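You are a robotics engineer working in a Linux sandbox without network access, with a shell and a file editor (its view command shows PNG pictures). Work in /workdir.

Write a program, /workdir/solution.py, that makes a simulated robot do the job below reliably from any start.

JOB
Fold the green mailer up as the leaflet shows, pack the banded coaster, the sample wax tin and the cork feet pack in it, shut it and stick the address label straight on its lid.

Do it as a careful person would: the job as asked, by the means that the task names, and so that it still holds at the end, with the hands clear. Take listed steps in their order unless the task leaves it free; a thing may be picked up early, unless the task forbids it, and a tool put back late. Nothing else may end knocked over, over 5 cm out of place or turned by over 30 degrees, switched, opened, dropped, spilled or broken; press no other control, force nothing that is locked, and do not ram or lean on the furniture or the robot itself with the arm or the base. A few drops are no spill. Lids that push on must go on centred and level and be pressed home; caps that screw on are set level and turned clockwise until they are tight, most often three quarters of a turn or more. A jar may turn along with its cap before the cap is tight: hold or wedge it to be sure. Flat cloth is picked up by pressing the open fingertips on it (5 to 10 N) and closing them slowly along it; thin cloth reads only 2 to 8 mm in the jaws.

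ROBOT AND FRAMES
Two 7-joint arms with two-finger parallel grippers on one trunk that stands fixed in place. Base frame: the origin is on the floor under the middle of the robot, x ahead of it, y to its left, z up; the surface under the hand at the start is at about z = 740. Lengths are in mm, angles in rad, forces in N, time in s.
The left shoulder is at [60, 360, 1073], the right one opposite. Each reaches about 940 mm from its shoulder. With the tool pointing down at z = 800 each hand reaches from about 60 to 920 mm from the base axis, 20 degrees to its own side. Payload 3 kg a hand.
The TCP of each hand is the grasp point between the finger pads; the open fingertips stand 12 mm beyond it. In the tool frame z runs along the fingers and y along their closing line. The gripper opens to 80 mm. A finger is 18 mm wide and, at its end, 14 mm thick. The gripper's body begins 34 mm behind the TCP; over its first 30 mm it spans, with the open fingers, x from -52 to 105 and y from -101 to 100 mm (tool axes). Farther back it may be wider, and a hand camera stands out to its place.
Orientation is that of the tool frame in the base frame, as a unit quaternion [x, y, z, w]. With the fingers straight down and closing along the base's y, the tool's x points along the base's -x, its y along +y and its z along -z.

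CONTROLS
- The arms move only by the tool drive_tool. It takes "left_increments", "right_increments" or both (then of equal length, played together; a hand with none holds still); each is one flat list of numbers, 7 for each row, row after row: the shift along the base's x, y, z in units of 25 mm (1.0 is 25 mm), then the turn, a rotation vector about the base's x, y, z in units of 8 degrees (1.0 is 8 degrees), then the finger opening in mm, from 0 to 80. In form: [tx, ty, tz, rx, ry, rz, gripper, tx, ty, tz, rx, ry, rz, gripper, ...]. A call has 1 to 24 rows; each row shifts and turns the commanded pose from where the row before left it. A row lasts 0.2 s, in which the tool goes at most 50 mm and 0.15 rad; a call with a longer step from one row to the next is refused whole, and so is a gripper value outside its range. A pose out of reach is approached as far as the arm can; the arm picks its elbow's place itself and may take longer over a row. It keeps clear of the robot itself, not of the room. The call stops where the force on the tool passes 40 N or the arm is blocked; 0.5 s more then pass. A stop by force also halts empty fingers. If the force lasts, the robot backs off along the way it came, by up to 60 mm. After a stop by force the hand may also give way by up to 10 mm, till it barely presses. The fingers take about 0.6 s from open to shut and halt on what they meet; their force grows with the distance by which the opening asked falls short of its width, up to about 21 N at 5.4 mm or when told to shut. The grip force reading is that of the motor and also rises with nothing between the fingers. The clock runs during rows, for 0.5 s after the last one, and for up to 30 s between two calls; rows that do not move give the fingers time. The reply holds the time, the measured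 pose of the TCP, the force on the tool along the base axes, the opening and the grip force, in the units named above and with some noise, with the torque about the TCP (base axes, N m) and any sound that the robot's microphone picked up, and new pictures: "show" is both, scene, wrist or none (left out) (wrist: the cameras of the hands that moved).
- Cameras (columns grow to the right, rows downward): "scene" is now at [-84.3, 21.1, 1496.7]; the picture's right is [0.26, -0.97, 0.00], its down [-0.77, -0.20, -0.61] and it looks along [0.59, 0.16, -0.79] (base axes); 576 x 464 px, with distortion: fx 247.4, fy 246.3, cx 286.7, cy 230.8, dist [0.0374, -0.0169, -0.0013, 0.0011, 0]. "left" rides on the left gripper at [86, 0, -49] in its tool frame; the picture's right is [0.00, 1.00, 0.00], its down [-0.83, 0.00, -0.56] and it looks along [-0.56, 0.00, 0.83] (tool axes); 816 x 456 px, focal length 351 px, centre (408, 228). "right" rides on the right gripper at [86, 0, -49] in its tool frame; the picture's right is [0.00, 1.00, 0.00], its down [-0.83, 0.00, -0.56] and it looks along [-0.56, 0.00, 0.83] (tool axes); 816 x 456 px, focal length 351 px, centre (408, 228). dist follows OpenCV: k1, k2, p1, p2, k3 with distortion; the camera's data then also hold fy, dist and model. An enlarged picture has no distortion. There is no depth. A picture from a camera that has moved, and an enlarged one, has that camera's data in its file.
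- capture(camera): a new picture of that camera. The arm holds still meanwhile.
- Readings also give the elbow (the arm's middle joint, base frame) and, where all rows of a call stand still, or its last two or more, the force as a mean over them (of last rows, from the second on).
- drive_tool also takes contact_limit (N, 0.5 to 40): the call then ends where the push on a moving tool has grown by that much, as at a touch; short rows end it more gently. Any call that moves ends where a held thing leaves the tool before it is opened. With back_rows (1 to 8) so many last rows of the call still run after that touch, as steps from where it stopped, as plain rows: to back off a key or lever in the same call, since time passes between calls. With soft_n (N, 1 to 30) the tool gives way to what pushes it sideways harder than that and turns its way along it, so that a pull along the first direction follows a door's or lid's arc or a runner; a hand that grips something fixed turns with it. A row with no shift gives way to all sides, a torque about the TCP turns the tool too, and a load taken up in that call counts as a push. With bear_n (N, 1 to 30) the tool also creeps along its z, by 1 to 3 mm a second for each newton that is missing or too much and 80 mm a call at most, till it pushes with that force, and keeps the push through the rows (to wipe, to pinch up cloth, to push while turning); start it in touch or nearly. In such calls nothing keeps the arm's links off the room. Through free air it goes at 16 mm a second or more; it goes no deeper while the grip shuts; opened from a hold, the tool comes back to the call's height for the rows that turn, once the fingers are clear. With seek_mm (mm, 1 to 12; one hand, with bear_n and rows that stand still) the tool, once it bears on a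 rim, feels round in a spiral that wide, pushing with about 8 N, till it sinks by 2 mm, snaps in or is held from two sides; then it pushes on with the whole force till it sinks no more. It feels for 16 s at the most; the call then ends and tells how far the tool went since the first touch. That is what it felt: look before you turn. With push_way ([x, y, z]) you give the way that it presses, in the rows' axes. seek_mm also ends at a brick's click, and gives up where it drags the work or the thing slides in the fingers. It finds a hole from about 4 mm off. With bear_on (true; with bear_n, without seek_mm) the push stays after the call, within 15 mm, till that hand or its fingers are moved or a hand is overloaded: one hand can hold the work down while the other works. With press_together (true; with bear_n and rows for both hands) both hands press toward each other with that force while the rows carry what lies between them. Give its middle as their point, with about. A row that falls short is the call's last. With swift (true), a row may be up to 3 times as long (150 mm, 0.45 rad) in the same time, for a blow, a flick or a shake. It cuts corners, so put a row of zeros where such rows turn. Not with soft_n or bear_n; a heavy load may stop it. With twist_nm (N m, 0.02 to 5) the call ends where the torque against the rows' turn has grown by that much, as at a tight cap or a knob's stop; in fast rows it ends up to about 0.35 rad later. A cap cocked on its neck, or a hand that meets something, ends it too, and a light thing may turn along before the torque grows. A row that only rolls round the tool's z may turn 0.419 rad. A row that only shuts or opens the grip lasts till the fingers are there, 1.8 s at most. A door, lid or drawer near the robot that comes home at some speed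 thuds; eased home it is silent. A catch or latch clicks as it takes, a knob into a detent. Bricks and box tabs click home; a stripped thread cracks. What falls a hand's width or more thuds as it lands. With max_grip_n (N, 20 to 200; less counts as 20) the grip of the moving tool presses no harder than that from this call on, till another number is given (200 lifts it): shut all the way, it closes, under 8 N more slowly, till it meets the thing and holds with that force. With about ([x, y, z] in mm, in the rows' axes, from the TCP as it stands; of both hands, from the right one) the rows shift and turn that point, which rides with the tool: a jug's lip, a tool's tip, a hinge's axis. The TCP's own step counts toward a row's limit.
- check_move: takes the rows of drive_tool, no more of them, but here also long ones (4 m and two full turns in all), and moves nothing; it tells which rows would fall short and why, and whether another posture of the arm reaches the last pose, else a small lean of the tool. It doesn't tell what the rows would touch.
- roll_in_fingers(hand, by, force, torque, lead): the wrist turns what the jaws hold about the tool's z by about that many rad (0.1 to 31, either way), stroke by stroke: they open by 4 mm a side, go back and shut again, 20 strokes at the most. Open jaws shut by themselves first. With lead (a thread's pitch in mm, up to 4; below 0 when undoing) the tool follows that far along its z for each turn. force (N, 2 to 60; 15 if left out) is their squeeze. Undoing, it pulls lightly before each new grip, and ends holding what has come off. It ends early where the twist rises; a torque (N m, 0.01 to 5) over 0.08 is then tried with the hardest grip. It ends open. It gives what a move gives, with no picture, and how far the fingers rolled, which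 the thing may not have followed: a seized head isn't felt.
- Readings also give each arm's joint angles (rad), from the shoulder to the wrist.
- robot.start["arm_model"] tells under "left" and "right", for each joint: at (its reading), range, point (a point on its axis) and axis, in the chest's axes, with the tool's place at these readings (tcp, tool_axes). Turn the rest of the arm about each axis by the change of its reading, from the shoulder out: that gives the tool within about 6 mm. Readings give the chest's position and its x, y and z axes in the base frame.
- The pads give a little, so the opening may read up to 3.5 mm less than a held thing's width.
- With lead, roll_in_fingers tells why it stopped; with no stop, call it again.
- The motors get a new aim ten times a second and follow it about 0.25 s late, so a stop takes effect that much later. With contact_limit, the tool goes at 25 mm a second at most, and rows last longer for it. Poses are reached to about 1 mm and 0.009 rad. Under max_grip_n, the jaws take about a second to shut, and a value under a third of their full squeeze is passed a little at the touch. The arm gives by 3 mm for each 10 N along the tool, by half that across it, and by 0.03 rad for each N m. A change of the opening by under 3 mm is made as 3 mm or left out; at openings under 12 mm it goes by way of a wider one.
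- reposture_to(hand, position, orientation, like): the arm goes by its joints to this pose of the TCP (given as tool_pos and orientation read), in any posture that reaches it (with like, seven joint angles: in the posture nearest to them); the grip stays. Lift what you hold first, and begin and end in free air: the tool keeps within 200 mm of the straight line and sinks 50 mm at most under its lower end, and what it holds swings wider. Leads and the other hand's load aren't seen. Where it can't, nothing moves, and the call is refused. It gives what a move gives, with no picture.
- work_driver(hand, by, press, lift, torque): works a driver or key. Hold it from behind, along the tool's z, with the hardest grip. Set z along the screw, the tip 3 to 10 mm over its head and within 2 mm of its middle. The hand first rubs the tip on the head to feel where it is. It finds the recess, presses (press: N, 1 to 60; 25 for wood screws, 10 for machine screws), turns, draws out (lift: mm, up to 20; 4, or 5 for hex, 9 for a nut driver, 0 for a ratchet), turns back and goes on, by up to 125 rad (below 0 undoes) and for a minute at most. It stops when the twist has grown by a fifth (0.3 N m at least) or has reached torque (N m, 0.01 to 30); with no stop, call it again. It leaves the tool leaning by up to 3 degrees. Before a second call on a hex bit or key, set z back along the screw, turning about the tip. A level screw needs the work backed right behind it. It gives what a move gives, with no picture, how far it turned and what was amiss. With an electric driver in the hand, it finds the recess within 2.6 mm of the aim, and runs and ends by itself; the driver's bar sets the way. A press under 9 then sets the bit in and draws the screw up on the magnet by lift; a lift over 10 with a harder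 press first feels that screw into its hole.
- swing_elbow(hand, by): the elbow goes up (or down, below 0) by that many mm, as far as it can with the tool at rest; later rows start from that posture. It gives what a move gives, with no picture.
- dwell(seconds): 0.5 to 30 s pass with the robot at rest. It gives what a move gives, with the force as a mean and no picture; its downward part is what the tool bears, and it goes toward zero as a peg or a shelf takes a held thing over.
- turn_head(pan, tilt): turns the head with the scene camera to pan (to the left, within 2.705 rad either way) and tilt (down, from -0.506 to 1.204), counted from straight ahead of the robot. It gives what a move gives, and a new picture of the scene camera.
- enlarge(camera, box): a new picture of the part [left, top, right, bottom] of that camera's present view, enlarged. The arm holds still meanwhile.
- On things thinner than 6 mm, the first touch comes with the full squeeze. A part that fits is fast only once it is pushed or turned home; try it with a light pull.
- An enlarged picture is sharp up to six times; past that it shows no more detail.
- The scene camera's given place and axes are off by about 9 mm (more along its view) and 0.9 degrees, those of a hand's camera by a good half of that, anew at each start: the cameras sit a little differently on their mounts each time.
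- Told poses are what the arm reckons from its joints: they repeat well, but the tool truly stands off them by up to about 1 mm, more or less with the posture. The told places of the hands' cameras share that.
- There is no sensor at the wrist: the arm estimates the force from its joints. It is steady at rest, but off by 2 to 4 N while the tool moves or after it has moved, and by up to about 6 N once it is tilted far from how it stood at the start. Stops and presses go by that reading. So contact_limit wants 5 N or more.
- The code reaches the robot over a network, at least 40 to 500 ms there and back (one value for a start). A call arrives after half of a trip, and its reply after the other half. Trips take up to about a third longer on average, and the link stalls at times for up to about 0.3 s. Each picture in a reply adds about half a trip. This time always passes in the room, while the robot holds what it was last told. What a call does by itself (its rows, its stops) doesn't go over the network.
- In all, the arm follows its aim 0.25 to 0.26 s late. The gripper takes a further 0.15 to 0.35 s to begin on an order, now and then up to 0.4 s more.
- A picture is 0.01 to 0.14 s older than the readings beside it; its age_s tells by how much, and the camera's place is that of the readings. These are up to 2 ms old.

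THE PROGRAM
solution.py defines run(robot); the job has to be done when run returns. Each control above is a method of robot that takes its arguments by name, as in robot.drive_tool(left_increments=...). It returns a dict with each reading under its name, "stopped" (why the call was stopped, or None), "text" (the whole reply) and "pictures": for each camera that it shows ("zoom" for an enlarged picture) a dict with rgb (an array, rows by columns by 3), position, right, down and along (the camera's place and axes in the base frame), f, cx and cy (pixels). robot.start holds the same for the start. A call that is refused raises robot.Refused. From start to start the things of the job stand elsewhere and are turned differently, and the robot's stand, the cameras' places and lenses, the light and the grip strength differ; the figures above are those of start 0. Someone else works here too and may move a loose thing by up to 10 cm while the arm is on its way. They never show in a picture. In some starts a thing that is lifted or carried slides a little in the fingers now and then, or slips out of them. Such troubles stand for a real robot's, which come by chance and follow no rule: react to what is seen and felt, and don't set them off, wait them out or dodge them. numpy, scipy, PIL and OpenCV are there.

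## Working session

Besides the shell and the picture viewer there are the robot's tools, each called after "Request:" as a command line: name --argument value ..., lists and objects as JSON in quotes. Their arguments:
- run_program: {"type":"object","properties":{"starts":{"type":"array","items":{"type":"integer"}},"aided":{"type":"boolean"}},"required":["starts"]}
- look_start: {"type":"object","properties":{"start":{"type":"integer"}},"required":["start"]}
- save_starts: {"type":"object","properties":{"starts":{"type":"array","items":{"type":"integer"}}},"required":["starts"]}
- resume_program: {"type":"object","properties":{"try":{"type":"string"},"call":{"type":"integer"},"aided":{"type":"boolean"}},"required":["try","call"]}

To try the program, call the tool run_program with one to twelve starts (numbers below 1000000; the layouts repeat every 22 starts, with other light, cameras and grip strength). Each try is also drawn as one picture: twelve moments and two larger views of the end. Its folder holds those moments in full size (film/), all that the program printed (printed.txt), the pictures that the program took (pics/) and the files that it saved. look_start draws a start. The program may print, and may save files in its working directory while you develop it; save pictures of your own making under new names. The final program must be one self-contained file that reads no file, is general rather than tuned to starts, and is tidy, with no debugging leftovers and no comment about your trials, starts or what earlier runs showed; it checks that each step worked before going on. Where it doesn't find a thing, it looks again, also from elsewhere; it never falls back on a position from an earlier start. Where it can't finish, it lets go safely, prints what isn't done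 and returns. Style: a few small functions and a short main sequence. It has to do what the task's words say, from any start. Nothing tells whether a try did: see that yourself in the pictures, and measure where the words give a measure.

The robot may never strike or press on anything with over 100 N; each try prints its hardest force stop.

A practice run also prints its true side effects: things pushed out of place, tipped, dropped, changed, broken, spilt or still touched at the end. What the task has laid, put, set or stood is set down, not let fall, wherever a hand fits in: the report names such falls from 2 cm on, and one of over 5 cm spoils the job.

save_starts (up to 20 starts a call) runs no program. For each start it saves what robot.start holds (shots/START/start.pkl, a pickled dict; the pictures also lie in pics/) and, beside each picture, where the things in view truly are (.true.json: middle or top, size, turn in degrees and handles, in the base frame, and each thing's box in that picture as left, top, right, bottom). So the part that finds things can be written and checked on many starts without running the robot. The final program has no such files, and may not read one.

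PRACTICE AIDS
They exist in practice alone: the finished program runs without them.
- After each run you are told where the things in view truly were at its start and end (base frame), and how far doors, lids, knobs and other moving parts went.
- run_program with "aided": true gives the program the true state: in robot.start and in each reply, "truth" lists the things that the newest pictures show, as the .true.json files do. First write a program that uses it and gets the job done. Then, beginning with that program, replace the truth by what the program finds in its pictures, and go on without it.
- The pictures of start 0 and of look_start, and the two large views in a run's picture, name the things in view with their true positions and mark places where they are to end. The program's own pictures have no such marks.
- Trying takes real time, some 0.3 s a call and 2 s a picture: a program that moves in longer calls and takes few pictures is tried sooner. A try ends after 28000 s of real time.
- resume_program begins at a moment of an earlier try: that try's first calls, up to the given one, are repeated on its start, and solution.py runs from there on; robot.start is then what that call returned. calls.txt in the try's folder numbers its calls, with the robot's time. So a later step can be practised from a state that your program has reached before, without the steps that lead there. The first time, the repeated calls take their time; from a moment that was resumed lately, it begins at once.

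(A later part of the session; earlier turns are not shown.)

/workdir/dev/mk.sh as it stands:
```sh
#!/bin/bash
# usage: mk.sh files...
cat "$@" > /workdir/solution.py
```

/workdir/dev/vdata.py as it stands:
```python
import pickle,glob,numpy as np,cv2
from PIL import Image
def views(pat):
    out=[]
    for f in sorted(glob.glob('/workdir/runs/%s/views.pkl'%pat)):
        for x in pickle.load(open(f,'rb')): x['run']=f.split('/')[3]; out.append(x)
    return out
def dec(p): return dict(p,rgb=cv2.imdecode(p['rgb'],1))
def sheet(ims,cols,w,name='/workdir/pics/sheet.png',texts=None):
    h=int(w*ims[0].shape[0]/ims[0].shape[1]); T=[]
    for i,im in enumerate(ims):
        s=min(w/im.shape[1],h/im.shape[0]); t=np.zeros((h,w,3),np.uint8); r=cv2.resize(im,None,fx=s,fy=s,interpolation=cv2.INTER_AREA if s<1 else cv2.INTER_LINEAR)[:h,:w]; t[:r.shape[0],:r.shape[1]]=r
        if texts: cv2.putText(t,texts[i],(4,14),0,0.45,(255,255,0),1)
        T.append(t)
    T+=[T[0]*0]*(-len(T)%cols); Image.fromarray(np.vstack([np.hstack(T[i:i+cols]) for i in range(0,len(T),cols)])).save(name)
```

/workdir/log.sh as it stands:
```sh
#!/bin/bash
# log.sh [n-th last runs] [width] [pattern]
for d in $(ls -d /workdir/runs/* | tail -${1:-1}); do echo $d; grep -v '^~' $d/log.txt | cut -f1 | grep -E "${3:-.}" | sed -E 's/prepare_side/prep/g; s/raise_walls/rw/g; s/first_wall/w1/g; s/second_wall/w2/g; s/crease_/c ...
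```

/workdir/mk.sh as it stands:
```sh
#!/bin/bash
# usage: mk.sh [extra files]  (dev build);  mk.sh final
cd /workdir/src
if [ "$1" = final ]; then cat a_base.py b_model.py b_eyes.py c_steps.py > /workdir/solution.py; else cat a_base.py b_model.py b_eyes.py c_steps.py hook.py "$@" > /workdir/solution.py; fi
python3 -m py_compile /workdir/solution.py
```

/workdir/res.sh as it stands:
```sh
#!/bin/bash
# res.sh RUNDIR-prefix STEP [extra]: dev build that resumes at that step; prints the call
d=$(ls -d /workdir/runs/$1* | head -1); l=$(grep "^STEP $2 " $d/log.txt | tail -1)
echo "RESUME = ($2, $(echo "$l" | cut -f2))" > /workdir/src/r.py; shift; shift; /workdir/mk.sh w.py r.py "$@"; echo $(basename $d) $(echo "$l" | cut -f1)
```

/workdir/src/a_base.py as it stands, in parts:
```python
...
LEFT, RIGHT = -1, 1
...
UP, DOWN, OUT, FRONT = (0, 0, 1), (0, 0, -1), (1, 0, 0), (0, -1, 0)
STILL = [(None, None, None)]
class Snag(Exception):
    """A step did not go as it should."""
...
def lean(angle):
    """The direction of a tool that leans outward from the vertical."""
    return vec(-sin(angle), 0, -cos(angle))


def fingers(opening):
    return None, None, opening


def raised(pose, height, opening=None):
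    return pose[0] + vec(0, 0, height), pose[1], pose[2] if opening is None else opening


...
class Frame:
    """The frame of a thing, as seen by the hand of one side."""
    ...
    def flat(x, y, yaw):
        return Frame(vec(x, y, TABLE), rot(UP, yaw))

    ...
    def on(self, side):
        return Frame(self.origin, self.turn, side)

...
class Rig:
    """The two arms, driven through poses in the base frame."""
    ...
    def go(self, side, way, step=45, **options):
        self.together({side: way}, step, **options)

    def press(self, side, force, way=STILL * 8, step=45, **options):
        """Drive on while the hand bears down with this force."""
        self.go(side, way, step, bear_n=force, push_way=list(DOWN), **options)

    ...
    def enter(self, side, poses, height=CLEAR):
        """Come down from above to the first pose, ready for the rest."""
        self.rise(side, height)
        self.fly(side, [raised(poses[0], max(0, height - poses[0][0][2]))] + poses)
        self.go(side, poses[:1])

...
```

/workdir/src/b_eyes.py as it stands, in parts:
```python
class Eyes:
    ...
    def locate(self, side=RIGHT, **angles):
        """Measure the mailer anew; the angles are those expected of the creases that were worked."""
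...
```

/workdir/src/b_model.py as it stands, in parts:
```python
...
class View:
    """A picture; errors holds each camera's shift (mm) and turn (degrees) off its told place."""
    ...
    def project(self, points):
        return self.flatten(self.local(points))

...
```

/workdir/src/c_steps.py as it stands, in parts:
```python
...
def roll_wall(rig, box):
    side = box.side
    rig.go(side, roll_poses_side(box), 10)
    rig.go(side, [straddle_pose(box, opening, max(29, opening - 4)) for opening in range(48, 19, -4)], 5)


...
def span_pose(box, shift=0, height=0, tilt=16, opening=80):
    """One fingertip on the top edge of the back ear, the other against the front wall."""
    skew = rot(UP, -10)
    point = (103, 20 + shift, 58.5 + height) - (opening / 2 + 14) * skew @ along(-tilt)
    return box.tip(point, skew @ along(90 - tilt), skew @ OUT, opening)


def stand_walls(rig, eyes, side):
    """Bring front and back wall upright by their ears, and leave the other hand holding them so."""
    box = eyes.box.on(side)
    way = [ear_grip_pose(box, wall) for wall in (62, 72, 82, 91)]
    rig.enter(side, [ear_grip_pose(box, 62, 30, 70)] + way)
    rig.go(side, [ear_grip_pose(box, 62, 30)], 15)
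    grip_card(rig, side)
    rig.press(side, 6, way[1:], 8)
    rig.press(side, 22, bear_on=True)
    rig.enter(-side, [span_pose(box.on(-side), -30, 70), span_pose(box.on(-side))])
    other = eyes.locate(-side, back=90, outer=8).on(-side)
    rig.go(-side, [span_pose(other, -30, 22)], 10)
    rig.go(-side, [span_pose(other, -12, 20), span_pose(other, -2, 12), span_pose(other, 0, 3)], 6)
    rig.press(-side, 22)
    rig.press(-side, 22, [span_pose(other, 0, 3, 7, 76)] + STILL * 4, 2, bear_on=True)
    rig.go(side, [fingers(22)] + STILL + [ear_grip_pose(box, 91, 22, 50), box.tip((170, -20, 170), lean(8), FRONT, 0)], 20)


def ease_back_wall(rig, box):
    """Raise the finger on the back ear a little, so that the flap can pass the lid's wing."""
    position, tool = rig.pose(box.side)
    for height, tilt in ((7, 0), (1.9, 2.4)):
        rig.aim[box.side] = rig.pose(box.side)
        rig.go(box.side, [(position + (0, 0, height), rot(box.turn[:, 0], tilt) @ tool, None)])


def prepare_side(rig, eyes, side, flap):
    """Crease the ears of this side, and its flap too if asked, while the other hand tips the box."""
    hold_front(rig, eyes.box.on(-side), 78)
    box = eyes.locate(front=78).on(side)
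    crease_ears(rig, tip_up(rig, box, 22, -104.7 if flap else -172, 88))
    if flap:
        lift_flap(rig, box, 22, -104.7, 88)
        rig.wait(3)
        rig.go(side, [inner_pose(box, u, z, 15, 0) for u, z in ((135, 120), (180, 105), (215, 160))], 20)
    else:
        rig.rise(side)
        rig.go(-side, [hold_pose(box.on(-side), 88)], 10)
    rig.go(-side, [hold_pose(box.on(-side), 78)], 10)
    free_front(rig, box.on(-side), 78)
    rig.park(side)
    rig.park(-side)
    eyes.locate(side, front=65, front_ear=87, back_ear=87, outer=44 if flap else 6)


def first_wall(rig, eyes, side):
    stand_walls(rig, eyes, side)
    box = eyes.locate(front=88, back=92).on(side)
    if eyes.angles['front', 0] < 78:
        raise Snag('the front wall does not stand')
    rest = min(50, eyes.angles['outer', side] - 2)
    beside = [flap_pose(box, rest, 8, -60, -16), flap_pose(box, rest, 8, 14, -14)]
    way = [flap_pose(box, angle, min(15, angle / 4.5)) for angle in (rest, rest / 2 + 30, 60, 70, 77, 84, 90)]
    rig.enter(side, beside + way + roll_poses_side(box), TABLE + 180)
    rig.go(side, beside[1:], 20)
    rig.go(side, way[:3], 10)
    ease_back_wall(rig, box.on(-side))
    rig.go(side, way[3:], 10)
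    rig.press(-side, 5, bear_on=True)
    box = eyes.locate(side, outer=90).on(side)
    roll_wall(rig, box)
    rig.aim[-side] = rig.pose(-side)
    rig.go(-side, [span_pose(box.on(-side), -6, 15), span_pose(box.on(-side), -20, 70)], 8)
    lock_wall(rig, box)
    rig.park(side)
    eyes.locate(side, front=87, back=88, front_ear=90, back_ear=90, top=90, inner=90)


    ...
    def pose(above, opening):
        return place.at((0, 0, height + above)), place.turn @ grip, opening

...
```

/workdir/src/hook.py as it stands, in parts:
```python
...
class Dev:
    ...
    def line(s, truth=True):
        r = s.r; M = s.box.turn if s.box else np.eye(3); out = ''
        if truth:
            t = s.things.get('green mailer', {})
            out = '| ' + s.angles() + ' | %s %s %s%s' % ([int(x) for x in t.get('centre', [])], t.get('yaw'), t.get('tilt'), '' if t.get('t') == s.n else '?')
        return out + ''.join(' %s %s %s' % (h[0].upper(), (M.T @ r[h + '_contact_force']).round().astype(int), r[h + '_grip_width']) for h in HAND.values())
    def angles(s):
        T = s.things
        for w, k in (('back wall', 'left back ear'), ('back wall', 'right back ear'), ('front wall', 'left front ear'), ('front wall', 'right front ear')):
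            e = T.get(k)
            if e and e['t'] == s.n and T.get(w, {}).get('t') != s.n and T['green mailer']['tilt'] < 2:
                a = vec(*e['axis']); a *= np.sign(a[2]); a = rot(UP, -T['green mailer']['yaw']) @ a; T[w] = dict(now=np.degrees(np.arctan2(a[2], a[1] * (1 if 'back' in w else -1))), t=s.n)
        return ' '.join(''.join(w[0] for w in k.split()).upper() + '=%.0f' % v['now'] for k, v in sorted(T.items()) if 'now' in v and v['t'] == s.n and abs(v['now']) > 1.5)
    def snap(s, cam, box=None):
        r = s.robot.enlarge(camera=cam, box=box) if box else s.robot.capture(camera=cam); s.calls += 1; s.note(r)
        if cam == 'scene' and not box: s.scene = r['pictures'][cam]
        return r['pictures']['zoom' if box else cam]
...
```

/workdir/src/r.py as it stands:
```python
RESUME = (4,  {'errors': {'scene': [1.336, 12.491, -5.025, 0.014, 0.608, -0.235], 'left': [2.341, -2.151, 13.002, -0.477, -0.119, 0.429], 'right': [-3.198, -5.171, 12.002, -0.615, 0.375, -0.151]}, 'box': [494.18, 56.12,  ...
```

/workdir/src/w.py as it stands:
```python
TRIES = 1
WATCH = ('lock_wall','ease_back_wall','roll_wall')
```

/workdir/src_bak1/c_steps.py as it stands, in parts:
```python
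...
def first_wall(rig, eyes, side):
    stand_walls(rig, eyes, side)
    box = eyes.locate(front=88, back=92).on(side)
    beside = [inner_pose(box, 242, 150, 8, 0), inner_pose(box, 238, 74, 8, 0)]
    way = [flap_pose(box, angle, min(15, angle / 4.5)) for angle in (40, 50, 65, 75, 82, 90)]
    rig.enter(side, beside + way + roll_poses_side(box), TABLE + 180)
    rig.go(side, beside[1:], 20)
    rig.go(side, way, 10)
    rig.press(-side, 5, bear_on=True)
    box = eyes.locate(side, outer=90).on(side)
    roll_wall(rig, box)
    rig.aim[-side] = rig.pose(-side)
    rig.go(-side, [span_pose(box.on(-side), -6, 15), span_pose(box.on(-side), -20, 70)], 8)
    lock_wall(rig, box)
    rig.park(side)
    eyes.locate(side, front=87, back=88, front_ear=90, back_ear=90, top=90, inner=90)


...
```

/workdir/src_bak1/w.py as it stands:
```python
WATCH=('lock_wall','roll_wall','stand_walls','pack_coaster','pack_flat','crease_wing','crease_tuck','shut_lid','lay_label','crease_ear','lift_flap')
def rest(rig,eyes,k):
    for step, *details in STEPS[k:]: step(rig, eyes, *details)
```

Request:
resume_program --try "110_start2" --call 142 --aided true

```text
start 2: the program ran to its end; ended at 338 s after 39 calls; force stops 1, the hardest at 48 N; side effects: pk box right inner is still touched; picture: runs/114_start2/film.png
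truly, at the start (base frame, mm): green mailer middle [491.0, 54.0, 741.0], turned -98.0 degrees; banded coaster middle [525.0, 348.0, 791.0], turned -90.0 degrees; green mailer inside top [495.0, 53.0, 743.0], turned -98.0 degrees; sample wax tin middle [662.0, 256.0, 748.0], turned -100.0 degrees; cork feet pack middle [572.0, 501.0, 748.0], turned 42.0 degrees; address label middle [445.0, -299.0, 815.0], turned -97.0 degrees; coaster stand middle [525.0, 348.0, 748.0], turned -113.0 degrees; green mailer left inner wall middle [520.0, 262.0, 741.0], turned to 0.0 degrees (shut 90.0, open 0.0); green mailer right outer wall middle [471.0, -82.0, 741.0], turned to 0.0 degrees (shut 90.0, open 0.0); green mailer right wall top middle [466.0, -118.0, 741.0], turned to 0.0 degrees (shut 90.0, open 0.0); green mailer left wall top middle [515.0, 226.0, 741.0], turned to 0.0 degrees (shut 90.0, open 0.0); green mailer right back ear middle [568.0, -87.0, 741.0], turned to 0.0 degrees (shut 90.0, open 0.0); green mailer right inner wall middle [461.0, -154.0, 741.0], turned to 0.0 degrees (shut 90.0, open 0.0); green mailer right front ear middle [377.0, -60.0, 741.0], turned to -0.0 degrees (shut 90.0, open 0.0); green mailer left outer wall middle [510.0, 189.0, 741.0], turned to 0.0 degrees (shut 90.0, open 0.0); green mailer back wall middle [587.0, 40.0, 741.0], turned to -0.0 degrees (shut 90.0, open 0.0)
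truly, at the end (base frame, mm): green mailer middle [525.0, 98.0, 741.0], turned -101.0 degrees; banded coaster middle [531.0, 364.0, 791.0], turned -109.0 degrees; green mailer inside top [529.0, 97.0, 743.0], turned -101.0 degrees; address label middle [445.0, -299.0, 815.0], turned -97.0 degrees; green mailer right wall top middle [506.0, 1.0, 812.0], turned to 21.1 degrees (shut 90.0, open 0.0); green mailer right inner wall middle [513.0, 35.0, 811.0], turned to 72.3 degrees (shut 90.0, open 0.0); green mailer right outer wall middle [505.0, -2.0, 775.0], turned to 93.0 degrees (shut 90.0, open 0.0); green mailer front wall middle [447.0, 113.0, 771.0], turned to 62.6 degrees (shut 90.0, open 0.0); green mailer left front ear middle [493.0, 209.0, 783.0], turned to 84.6 degrees (shut 90.0, open 0.0); green mailer right front ear middle [454.0, 14.0, 783.0], turned to 98.4 degrees (shut 90.0, open 0.0); green mailer left outer wall middle [552.0, 232.0, 746.0], turned to 8.4 degrees (shut 90.0, open 0.0); green mailer left back ear middle [591.0, 187.0, 781.0], turned to 88.8 degrees (shut 90.0, open 0.0); green mailer back wall middle [598.0, 83.0, 773.0], turned to 71.6 degrees (shut 90.0, open 0.0); green mailer left wall top middle [559.0, 267.0, 752.0], turned to 0.4 degrees (shut 90.0, open 0.0); green mailer lid middle [626.0, 78.0, 865.0], turned to 2.4 degrees (shut 90.0, open 0.0); green mailer left inner wall middle [566.0, 303.0, 758.0], turned to 0.3 degrees (shut 90.0, open 0.0)
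truly, parts that move: green mailer left inner wall turns from 90 (shut) to 0 (open) degrees: 0 at the start, 0 to 0.3 on the way, 0.3 at the end; green mailer right outer wall turns from 90 (shut) to 0 (open) degrees: 0 at the start, 0 to 93 on the way, 93 at the end; green mailer right wall top turns from 90 (shut) to 0 (open) degrees: 0 at the start, 0 to 21.1 on the way, 21.1 at the end; green mailer left wall top turns from 90 (shut) to 0 (open) degrees: 0 at the start, 0 to 0.4 on the way, 0.4 at the end; green mailer right back ear turns from 90 (shut) to 0 (open) degrees: 0 at the start, 0 to 99.1 on the way, 98.9 at the end; green mailer right inner wall turns from 90 (shut) to 0 (open) degrees: 0 at the start, 0 to 72.3 on the way, 72.3 at the end; green mailer right front ear turns from 90 (shut) to 0 (open) degrees: -0 at the start, -0 to 98.6 on the way, 98.4 at the end; green mailer left outer wall turns from 90 (shut) to 0 (open) degrees: 0 at the start, 0 to 9.2 on the way, 8.4 at the end
```

```bash
cd /workdir; ./log.sh 1 220
```

```text
/workdir/runs/114_start2
STEP 4 call 1 t=285 w1 
@9 w1/stand_walls locate at [496.06, 59.43, -98.85] err [-1.7 -1.3 -0.4] mis 2 FW66 BW92 LFE85 LBE=89 LOW=8 RFE86 RBE90 ROW38 
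@17 w1 locate at [496.97, 59.11, -98.38] err [-1.5 -0.9  0.1] mis 0 FW86 BW=92 LFE85 LBE89 LOW8 RFE=87 RBE=87 ROW=37 
#26 w1/ease_back_wall:5 | BW=92 FW=85 LBE=89 LFE=85 LOW=8 RFE=86 ROW=60 | [498, 57, 742] -98.0 0 L [-1 -2  8] 76.2 R [ 1  1 -1] 0.0 
#28 w1/ease_back_wall:5 | BW=87 FW=75 LBE=89 LFE=85 LOW=8 RBE=90 RFE=86 ROW=60 | [505, 57, 742] -100.0 0 L [0 0 1] 76.2 R [ 0  1 -2] 0.0 
@31 w1 locate at [518.37, 90.36, -102.65] err [-1.6 -0.   0.8] mis 83 FW67(126) BW73 LFE85 LBE89 LOW9(20) RFE85 RBE89(69) ROW72 
#35 NOTE w1/roll_wall:2 ['stopped in row 15 (right hand): the force on the tool passed its limit at 48 N (the readings are from after the stop); the commanded pose is now the measured one']
#35 w1/roll_wall:2 | BW=72 FW=63 LBE=89 LFE=85 LOW=8 RBE=99 RFE=98 RIW=72 ROW=93 RWT=21 | [525, 98, 741] -101.0 0 L [-1  0  1] 76.2 R [0 2 5] 52.4 
SNAG 38 a move was stopped: stopped in row 15 (right hand): the force on the tool passed its limit at 48 N (the readings are from after the stop); the commanded pose is now the measured one | BW=72 FW=63 LBE=89 LFE=85 LO
END t=338
```

```bash
cd /workdir; python3 - <<'E'
p='/workdir/src/c_steps.py'; s=open(p).read()
a=s.index("def ease_back_wall"); b=s.index("def prepare_side(")
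s=s[:a]+s[b:]
s=s.replace('''    rig.go(side, way[:3], 10)
    ease_back_wall(rig, box.on(-side))
    rig.go(side, way[3:], 10)
    rig.press(-side, 5, bear_on=True)''','''    rig.go(side, way, 10)
    rig.press(-side, 10, bear_on=True)''')
s=s.replace("[span_pose(other, 0, 3, 7, 76)]","[span_pose(other, 0, 3, 0, 76)]")
s=s.replace('''    box = eyes.locate(side, outer=90).on(side)
    roll_wall(rig, box)
    rig.aim[-side]''','''    box = eyes.locate(side, outer=88).on(side)
    if eyes.angles['outer', side] < 80:
        raise Snag('the side flap does not stand')
    roll_wall(rig, box)
    rig.aim[-side]''')
open(p,'w').write(s)
E
./res.sh 110 4
```

```text
110_start2 STEP 4 call 142 t=283 first_wall
```

Request:
resume_program --try "110_start2" --call 142 --aided true

```text
start 2: the program ran to its end; ended at 437 s after 95 calls; force stops 0; side effects: pk box front is still touched; picture: runs/115_start2/film.png
truly, at the start (base frame, mm): green mailer middle [491.0, 54.0, 741.0], turned -98.0 degrees; banded coaster middle [525.0, 348.0, 791.0], turned -90.0 degrees; green mailer inside top [495.0, 53.0, 743.0], turned -98.0 degrees; sample wax tin middle [662.0, 256.0, 748.0], turned -100.0 degrees; cork feet pack middle [572.0, 501.0, 748.0], turned 42.0 degrees; address label middle [445.0, -299.0, 815.0], turned -97.0 degrees; coaster stand middle [525.0, 348.0, 748.0], turned -113.0 degrees; green mailer left inner wall middle [520.0, 262.0, 741.0], turned to 0.0 degrees (shut 90.0, open 0.0); green mailer right outer wall middle [471.0, -82.0, 741.0], turned to 0.0 degrees (shut 90.0, open 0.0); green mailer right wall top middle [466.0, -118.0, 741.0], turned to 0.0 degrees (shut 90.0, open 0.0); green mailer left wall top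 middle [515.0, 226.0, 741.0], turned to 0.0 degrees (shut 90.0, open 0.0); green mailer right back ear middle [568.0, -87.0, 741.0], turned to 0.0 degrees (shut 90.0, open 0.0); green mailer right inner wall middle [461.0, -154.0, 741.0], turned to 0.0 degrees (shut 90.0, open 0.0); green mailer right front ear middle [377.0, -60.0, 741.0], turned to -0.0 degrees (shut 90.0, open 0.0); green mailer left outer wall middle [510.0, 189.0, 741.0], turned to 0.0 degrees (shut 90.0, open 0.0); green mailer back wall middle [587.0, 40.0, 741.0], turned to -0.0 degrees (shut 90.0, open 0.0)
truly, at the end (base frame, mm): green mailer middle [378.0, -567.0, 1031.0], turned -173.0 degrees; banded coaster middle [525.0, 348.0, 791.0], turned -90.0 degrees; green mailer inside top [378.0, -570.0, 1028.0], turned -173.0 degrees; sample wax tin middle [662.0, 256.0, 748.0], turned -100.0 degrees; cork feet pack middle [572.0, 501.0, 748.0], turned 42.0 degrees; address label middle [445.0, -299.0, 815.0], turned -97.0 degrees; green mailer right front ear middle [293.0, -580.0, 1100.0], turned to 89.6 degrees (shut 90.0, open 0.0); green mailer front wall middle [393.0, -551.0, 1100.0], turned to 89.4 degrees (shut 90.0, open 0.0); green mailer right inner wall middle [293.0, -604.0, 1073.0], turned to 90.2 degrees (shut 90.0, open 0.0); green mailer right outer wall middle [286.0, -604.0, 1074.0], turned to 89.6 degrees (shut 90.0, open 0.0); green mailer right wall top middle [297.0, -629.0, 1094.0], turned to 89.2 degrees (shut 90.0, open 0.0); green mailer right back ear middle [286.0, -626.0, 1046.0], turned to 89.6 degrees (shut 90.0, open 0.0); green mailer back wall middle [380.0, -633.0, 1002.0], turned to 89.6 degrees (shut 90.0, open 0.0); green mailer left front ear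 middle [486.0, -557.0, 1055.0], turned to 89.6 degrees (shut 90.0, open 0.0); green mailer right lid wing middle [289.0, -722.0, 1085.0], turned to -1.3 degrees (shut 90.0, open 0.0); green mailer lid middle [402.0, -708.0, 1059.0], turned to -1.4 degrees (shut 90.0, open 0.0)
truly, parts that move: green mailer left inner wall turns from 90 (shut) to 0 (open) degrees: 0 at the start, 0 to 108.7 on the way, 88.6 at the end; green mailer right outer wall turns from 90 (shut) to 0 (open) degrees: 0 at the start, 0 to 90.4 on the way, 89.6 at the end; green mailer right wall top turns from 90 (shut) to 0 (open) degrees: 0 at the start, 0 to 91.3 on the way, 89.2 at the end; green mailer left wall top turns from 90 (shut) to 0 (open) degrees: 0 at the start, 0 to 98.4 on the way, 91 at the end; green mailer right back ear turns from 90 (shut) to 0 (open) degrees: 0 at the start, 0 to 90.1 on the way, 89.6 at the end; green mailer right inner wall turns from 90 (shut) to 0 (open) degrees: 0 at the start, 0 to 109.6 on the way, 90.2 at the end; green mailer right front ear turns from 90 (shut) to 0 (open) degrees: -0 at the start, -0 to 90 on the way, 89.6 at the end; green mailer left outer wall turns from 90 (shut) to 0 (open) degrees: 0 at the start, 0 to 90.4 on the way, 89.6 at the end
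```

```bash
cd /workdir; ./log.sh 1 220
```

```text
/workdir/runs/115_start2
STEP 4 call 1 t=285 w1 
@9 w1/stand_walls locate at [495.99, 59.3, -98.93] err [-1.4 -1.2 -0.2] mis 0 FW66 BW92 LFE85 LBE=89 LOW=8 RFE86 RBE90 ROW38 
@17 w1 locate at [497.31, 59.33, -98.67] err [-1.7 -1.1  0.1] mis 1976 FW86 BW=90 LFE85 LBE89 LOW8 RFE=87 RBE=87 ROW=37 
@26 w1 locate at [496.91, 57.66, -99.18] err [-0.2 -2.4 -0.5] mis 1 FW85 BW=86 LFE85 LBE89 LOW8 RFE89(84) RBE=82 ROW86 RWT6(0) RIW5(0) 
#30 w1/roll_wall:2 | BW=91 FW=85 LBE=89 LFE=85 LOW=8 RFE=89 RIW=45 ROW=87 RWT=86 | [500, 58, 741] -99.0 0 L [ 0 -1 11] 76.2 R [-2  0  1] 52.4 
#32 w1/roll_wall:3 | BW=91 FW=85 LBE=90 LFE=85 LOW=8 RFE=90 RIW=73 ROW=89 RWT=91 | [501, 58, 742] -99.0 0 L [ 1  0 10] 76.2 R [-6  1 -1] 21.1 
#35 w1/lock_wall:3 | BW=83 FW=83 LBE=87 LFE=84 LOW=8 RFE=90 RIW=110 ROW=90 RWT=70 | [501, 60, 754] -99.0 7 L [0 1 1] 79.9 R [1 1 3] 9.5 
#37 w1/lock_wall:5 | BW=83 FW=83 LBE=87 LFE=84 LOW=8 RFE=90 RIW=109 ROW=90 RWT=71 | [501, 58, 741] -99.0 0 L [0 0 1] 79.9 R [-1  2  3] 9.2 
#39 NOTE w1/lock_wall:6 ['heard: click, click']
#39 w1/lock_wall:6 | BW=88 FW=87 LBE=87 LFE=84 LOW=8 RFE=90 RIW=98 ROW=90 RWT=82 | [501, 59, 741] -99.0 0 L [1 0 2] 79.9 R [ 3  1 28] 9.5 
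#41 w1/lock_wall:7 | BW=88 FW=87 LBE=87 LFE=84 LOW=8 RFE=90 RIW=90 ROW=90 RWT=91 | [501, 59, 741] -99.0 0 L [0 0 1] 79.9 R [ 1  0 29] 14.3 
#43 w1/lock_wall:8 | BW=88 FW=87 LBE=87 LFE=84 LOW=8 RFE=90 RIW=90 ROW=90 RWT=90 | [501, 59, 741] -99.0 0 L [ 0 -1  1] 79.9 R [-1  2 -2] 26.5 
@46 w1 locate at [499.18, 59.34, -99.19] err [ 0. -2.  0.] mis 0 FW87 BW88 LFE84(87) LBE87 LOW8 RFE=90 RBE=90 ROW=85 RWT90 RIW=90 
STEP 5 call 48 t=363 w2 
@52 w2 locate at [496.28, 58.26, -99.25] err [ 1.1 -2.4 -0.1] mis 1 FW87 BW88 LFE84(87) LBE87 LOW8 RFE90(86) RBE90 ROW90(85) RWT90 RIW90 
@68 w2 locate at [494.05, 57.12, -99.46] err [ 0.8 -1.8  0. ] mis 4 FW88(84) BW=86 LFE89(85) LBE89(86) LOW87(92) LWT6(-0) LIW5(-0) RFE90(86) RBE=90 ROW90(85) RWT90 RIW90 
#72 w2/roll_wall:2 | BW=88 FW=87 LBE=89 LFE=89 LIW=29 LOW=88 LWT=98 RFE=90 RIW=90 ROW=90 RWT=90 | [496, 58, 741] -99.0 0 L [0 0 4] 52.0 R [0 1 5] 2.4 
#74 w2/roll_wall:3 | BW=88 FW=87 LBE=90 LFE=90 LIW=66 LOW=89 LWT=96 RFE=90 RIW=90 ROW=90 RWT=90 | [496, 57, 741] -100.0 0 L [0 2 5] 21.4 R [1 2 1] 2.4 
#76 w2/lock_wall:3 | BW=88 FW=87 LBE=90 LFE=90 LIW=109 LOW=90 LWT=71 RFE=90 RIW=90 ROW=90 RWT=90 | [496, 58, 741] -100.0 0 L [ 1 -1 10] 10.9 R [-2  2  2] 2.4 
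#78 NOTE w2/lock_wall:5 ['heard: click, click']
#78 w2/lock_wall:5 | BW=89 FW=87 LBE=90 LFE=90 LIW=100 LOW=90 LWT=80 RFE=90 RIW=90 ROW=90 RWT=90 | [496, 57, 742] -100.0 0 L [ 0 -2  5] 9.5 R [-1  1  5] 2.4 
#80 w2/lock_wall:6 | BW=89 FW=87 LBE=90 LFE=90 LIW=91 LOW=90 LWT=89 RFE=90 RIW=90 ROW=90 RWT=90 | [496, 57, 742] -100.0 0 L [-4 -3 28] 9.5 R [1 3 1] 2.4 
#82 w2/lock_wall:7 | BW=89 FW=87 LBE=90 LFE=90 LIW=88 LOW=90 LWT=91 RFE=90 RIW=90 ROW=90 RWT=90 | [496, 57, 741] -100.0 0 L [-3 -3 29] 14.3 R [0 3 1] 2.4 
#84 w2/lock_wall:8 | BW=91 FW=88 LBE=90 LIW=88 LOW=90 LWT=91 RFE=90 RIW=90 ROW=90 RWT=90 | [496, 58, 743] -99.0 1 L [-1 -1  0] 26.5 R [0 0 2] 2.4 
@92 w2 locate at [494.05, 57.12, -90.0] err [-195.4 -603.3   82.5] mis 19022 FW89(137) BW90(132) LFE90 LBE=90 LOW=104 LWT=90 LIW89 RFE90(86) RBE90 ROW90 RWT89 RIW90 
SNAG 94 the mailer does not look as it should | BW=90 FW=89 LFE=90 RBE=90 RFE=90 RIW=90 ROW=90 RWT=89 | [378, -567, 1031] -173.0 53 L [0 0 2] 26.5 R [0 2 0] 35.7
END t=430
```

```bash
cd /workdir; grep -E '^.(8[4-9]|9[0-9]) ' runs/115_start2/log.txt | cut -f1 | cut -c1-150; ls runs/115_start2/film; cd dev; python3 -c "
from vdata import *
import glob
f=sorted(glob.glob('/workdir/runs/115_start2/film/*'))
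sheet([np.array(Image.open(x).convert('RGB')) for x in f[-5:]]+[np.array(Image.open('/workdir/runs/115_start2/z01.png'))],3,620)"
```

```text
#84 second_wall/lock_wall:8 | BW=91 FW=88 LBE=90 LIW=88 LOW=90 LWT=91 RFE=90 RIW=90 ROW=90 RWT=90 | [496, 58, 743] -99.0 1 L [-1 -1  0] 26.5 R [0 0 2]
~86 second_wall:8  L [ 0 -1  1] 26.5 R [0 0 2] 2.4 
~87 second_wall:8  L [0 0 1] 26.5 R [0 1 0] 2.4 
~88 second_wall:10  L [0 0 2] 26.5 R [ 0  1 -1] 2.4 
~89 second_wall/free_front:1  L [1 0 2] 26.5 R [-1  1 -1] 35.4 
~90 second_wall/free_front:2  L [1 0 1] 26.5 R [ 0  1 -2] 35.7 
~91 second_wall:12  L [1 0 1] 26.5 R [-1  1 -2] 35.7 
~92 second_wall:12  L [1 0 2] 26.5 R [-1  1  0] 35.7 
@92 second_wall locate at [494.05, 57.12, -90.0] err [-195.4 -603.3   82.5] mis 19022 FW89(137) BW90(132) LFE90 LBE=90 LOW=104 LWT=90 LIW89 RFE90(86) 
00_283s.png
01_300s.png
02_336s.png
03_339s.png
04_348s.png
05_355s.png
06_357s.png
07_396s.png
08_402s.png
09_409s.png
10_415s.png
11_437s.png
```

View /workdir/pics/sheet.png

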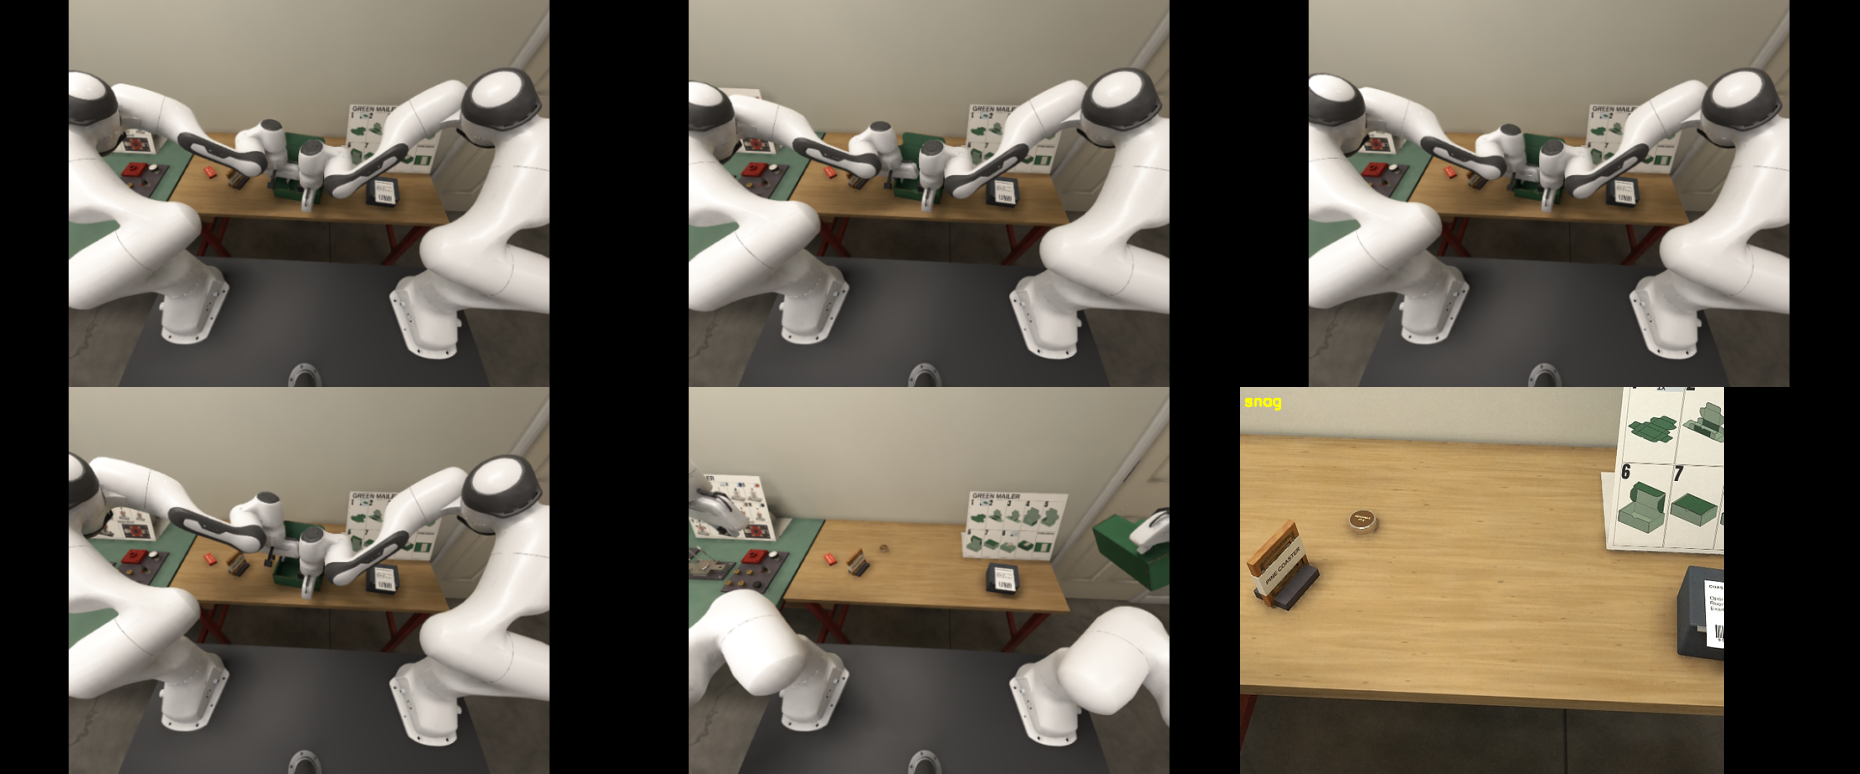

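```bash
cd /workdir; sed -n '226,234p' runs/115_start2/calls.txt | cut -c1-220; cat > src/t.py <<'E'
def main(robot):
    rig = Rig(robot); D = DEV; ims=[]
    def look(t):
        p = D.snap('right'); print(t, D.line(), rig.pose(RIGHT)[0], D.r['right_grasp_force']); ims.append(cv2.resize(p['rgb'], None, fx=0.75, fy=0.75))
    look('start'); rig.opening[RIGHT]=0
    for w in (7, 12, 18, 36):
        rig.go(RIGHT, [fingers(w)] + STILL); look(w)
    for h in (5, 10, 25):
        rig.go(RIGHT, [raised(rig.aim[RIGHT] + (36,), h)], 20); look('up')
    Image.fromarray(np.vstack([np.hstack(ims[i:i+2]) for i in (0,2,4,6)])).save('a.png')
E
./mk.sh t.py
```

```text
226 414.8 s drive_tool
227 414.9 s capture
228 416.8 s drive_tool
229 419.8 s reposture_to
230 420.9 s drive_tool
231 423.3 s drive_tool
232 424.9 s drive_tool
233 426.5 s drive_tool
234 430.2 s reposture_to
```

Request:
resume_program --try "115_start2" --call 230 --aided true

```text
start 2: the program ran to its end; ended at 431 s after 15 calls; force stops 0; side effects: pk box front is still touched; picture: runs/116_start2/film.png
truly, at the start (base frame, mm): green mailer middle [491.0, 54.0, 741.0], turned -98.0 degrees; banded coaster middle [525.0, 348.0, 791.0], turned -90.0 degrees; green mailer inside top [495.0, 53.0, 743.0], turned -98.0 degrees; sample wax tin middle [662.0, 256.0, 748.0], turned -100.0 degrees; cork feet pack middle [572.0, 501.0, 748.0], turned 42.0 degrees; address label middle [445.0, -299.0, 815.0], turned -97.0 degrees; coaster stand middle [525.0, 348.0, 748.0], turned -113.0 degrees; green mailer left inner wall middle [520.0, 262.0, 741.0], turned to 0.0 degrees (shut 90.0, open 0.0); green mailer right outer wall middle [471.0, -82.0, 741.0], turned to 0.0 degrees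 (shut 90.0, open 0.0); green mailer right wall top middle [466.0, -118.0, 741.0], turned to 0.0 degrees (shut 90.0, open 0.0); green mailer left wall top middle [515.0, 226.0, 741.0], turned to 0.0 degrees (shut 90.0, open 0.0); green mailer right back ear middle [568.0, -87.0, 741.0], turned to 0.0 degrees (shut 90.0, open 0.0); green mailer right inner wall middle [461.0, -154.0, 741.0], turned to 0.0 degrees (shut 90.0, open 0.0); green mailer right front ear middle [377.0, -60.0, 741.0], turned to -0.0 degrees (shut 90.0, open 0.0); green mailer left outer wall middle [510.0, 189.0, 741.0], turned to 0.0 degrees (shut 90.0, open 0.0); green mailer back wall middle [587.0, 40.0, 741.0], turned to -0.0 degrees (shut 90.0, open 0.0)
truly, at the end (base frame, mm): green mailer middle [484.0, 57.0, 764.0], turned -90.0 degrees; banded coaster middle [525.0, 348.0, 791.0], turned -90.0 degrees; green mailer inside top [489.0, 57.0, 764.0], turned -90.0 degrees; sample wax tin middle [662.0, 256.0, 748.0], turned -100.0 degrees; cork feet pack middle [572.0, 501.0, 748.0], turned 42.0 degrees; address label middle [445.0, -299.0, 815.0], turned -97.0 degrees; green mailer right front ear middle [463.0, -44.0, 806.0], turned to 89.6 degrees (shut 90.0, open 0.0); green mailer front wall middle [436.0, 57.0, 817.0], turned to 89.9 degrees (shut 90.0, open 0.0); green mailer right inner wall middle [496.0, -40.0, 796.0], turned to 90.1 degrees (shut 90.0, open 0.0); green mailer right outer wall middle [496.0, -47.0, 795.0], turned to 89.6 degrees (shut 90.0, open 0.0); green mailer right wall top middle [508.0, -44.0, 827.0], turned to 89.3 degrees (shut 90.0, open 0.0); green mailer right back ear middle [529.0, -44.0, 782.0], turned to 89.6 degrees (shut 90.0, open 0.0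); green mailer back wall middle [556.0, 57.0, 773.0], turned to 89.5 degrees (shut 90.0, open 0.0); green mailer left front ear middle [463.0, 157.0, 806.0], turned to 89.6 degrees (shut 90.0, open 0.0); green mailer right lid wing middle [592.0, -61.0, 863.0], turned to -1.3 degrees (shut 90.0, open 0.0); green mailer left inner wall middle [496.0, 153.0, 796.0], turned to 88.6 degrees (shut 90.0, open 0.0)
truly, parts that move: green mailer left inner wall turns from 90 (shut) to 0 (open) degrees: 0 at the start, 0 to 108.7 on the way, 88.6 at the end; green mailer right outer wall turns from 90 (shut) to 0 (open) degrees: 0 at the start, 0 to 90.4 on the way, 89.6 at the end; green mailer right wall top turns from 90 (shut) to 0 (open) degrees: 0 at the start, 0 to 91.3 on the way, 89.3 at the end; green mailer left wall top turns from 90 (shut) to 0 (open) degrees: 0 at the start, 0 to 98.4 on the way, 91 at the end; green mailer right back ear turns from 90 (shut) to 0 (open) degrees: 0 at the start, 0 to 90.1 on the way, 89.6 at the end; green mailer right inner wall turns from 90 (shut) to 0 (open) degrees: 0 at the start, 0 to 109.6 on the way, 90.1 at the end; green mailer right front ear turns from 90 (shut) to 0 (open) degrees: -0 at the start, -0 to 90 on the way, 89.6 at the end; green mailer left outer wall turns from 90 (shut) to 0 (open) degrees: 0 at the start, 0 to 90.4 on the way, 89.6 at the end
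```

```bash
cd /workdir; ./log.sh 1 220; cp runs/116*/a.png pics/a.png
```

```text
/workdir/runs/116_start2
start | BW=89 FW=88 LFE=90 RBE=90 RFE=90 RIW=90 ROW=90 RWT=90 | [494, 57, 742] -90.0 1 L [0 0 2] 26.5 R [ 1  0 -2] 2.4 [427.6  -6.6 791.8] 41.8
7 | BW=89 FW=89 LFE=90 RBE=90 RFE=90 RIW=90 ROW=90 RWT=90 | [494, 57, 742] -90.0 0 L [0 0 2] 26.5 R [ 1  0 -1] 6.5 [427.8  -6.9 791.6] 0.1
12 | BW=90 FW=90 LFE=90 RBE=90 RFE=90 RIW=90 ROW=90 RWT=89 | [496, 57, 742] -90.0 0 L [0 0 2] 26.5 R [ 1  0 -1] 11.6 [427.8  -6.9 791.6] 0.0
18 | BW=90 FW=90 LFE=90 RBE=90 RFE=90 RIW=90 ROW=90 RWT=89 | [499, 57, 742] -90.0 0 L [0 0 2] 26.5 R [ 1  0 -1] 17.3 [427.8  -6.9 791.5] 0.1
36 | BW=90 FW=90 LFE=90 RBE=90 RFE=90 RIW=90 ROW=90 RWT=89 | [508, 57, 742] -90.0 0 L [0 0 2] 26.5 R [ 1  0 -1] 35.4 [427.7  -6.9 791.5] 0.1
up | BW=90 FW=90 LFE=90 RBE=90 RFE=90 RIW=90 ROW=90 RWT=89 | [506, 57, 744] -90.0 2 L [0 0 2] 26.5 R [ 1  0 -3] 35.7 [427.7  -6.8 795.9] 0.5
up | BW=90 FW=90 LFE=90 RBE=90 RFE=90 RIW=90 ROW=90 RWT=89 | [501, 57, 749] -90.0 7 L [0 0 2] 26.5 R [ 2  1 -2] 35.4 [427.9  -7.2 806.1] 0.1
up | BW=90 FW=90 LFE=90 LIW=89 RBE=90 RFE=90 RIW=90 ROW=90 RWT=89 | [484, 57, 764] -90.0 20 L [ 0 -1  1] 26.5 R [1 0 0] 35.4 [427.5  -7.6 831.3] 0.0
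END t=430
```

View /workdir/pics/a.png

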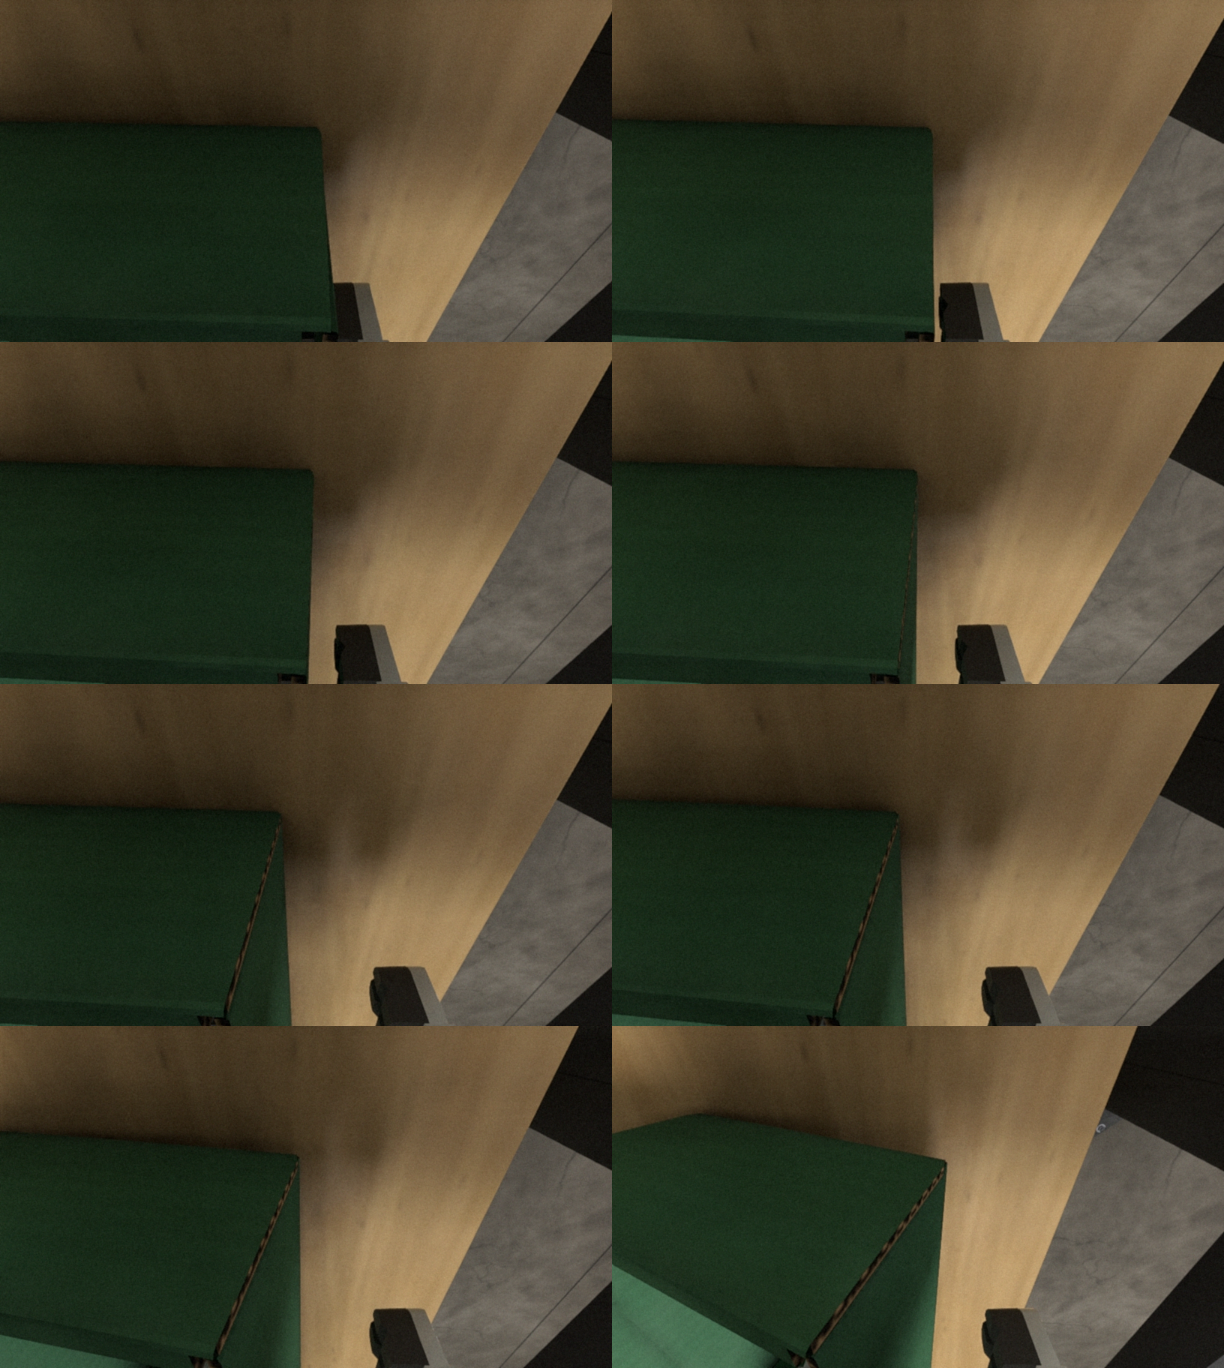

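```bash
cd /workdir; cat > src/t.py <<'E'
def main(robot):
    rig = Rig(robot); D = DEV; ims=[]; box = Frame.flat(494,57,-90)
    rig.enter(LEFT, [box.on(LEFT).pose((25,-50,105), lean(25), OUT, 80)])
    def look(t):
        p = D.snap('left'); v = View(p,'left',{'left':np.zeros(6)}); c = v.project(rig.pose(RIGHT)[0]); print(t, D.line(), rig.pose(RIGHT)[0], c)
        p = D.snap('left', [int(x) for x in np.clip((c[0]-80,c[1]-60,c[0]+80,c[1]+60),0,(816,456,816,456))]); ims.append(cv2.resize((255*(p['rgb']/255)**0.6).astype(np.uint8), (640,480)))
    look('start'); rig.opening[RIGHT]=0
    for w in (12, 36):
        rig.go(RIGHT, [fingers(w)] + STILL); look(w)
    for h in (25,):
        rig.go(RIGHT, [raised(rig.aim[RIGHT] + (36,), h)], 20); look('up')
    Image.fromarray(np.vstack([np.hstack(ims[i:i+2]) for i in (0,2)])).save('a.png')
E
./mk.sh t.py
```

```text
(no output)
```

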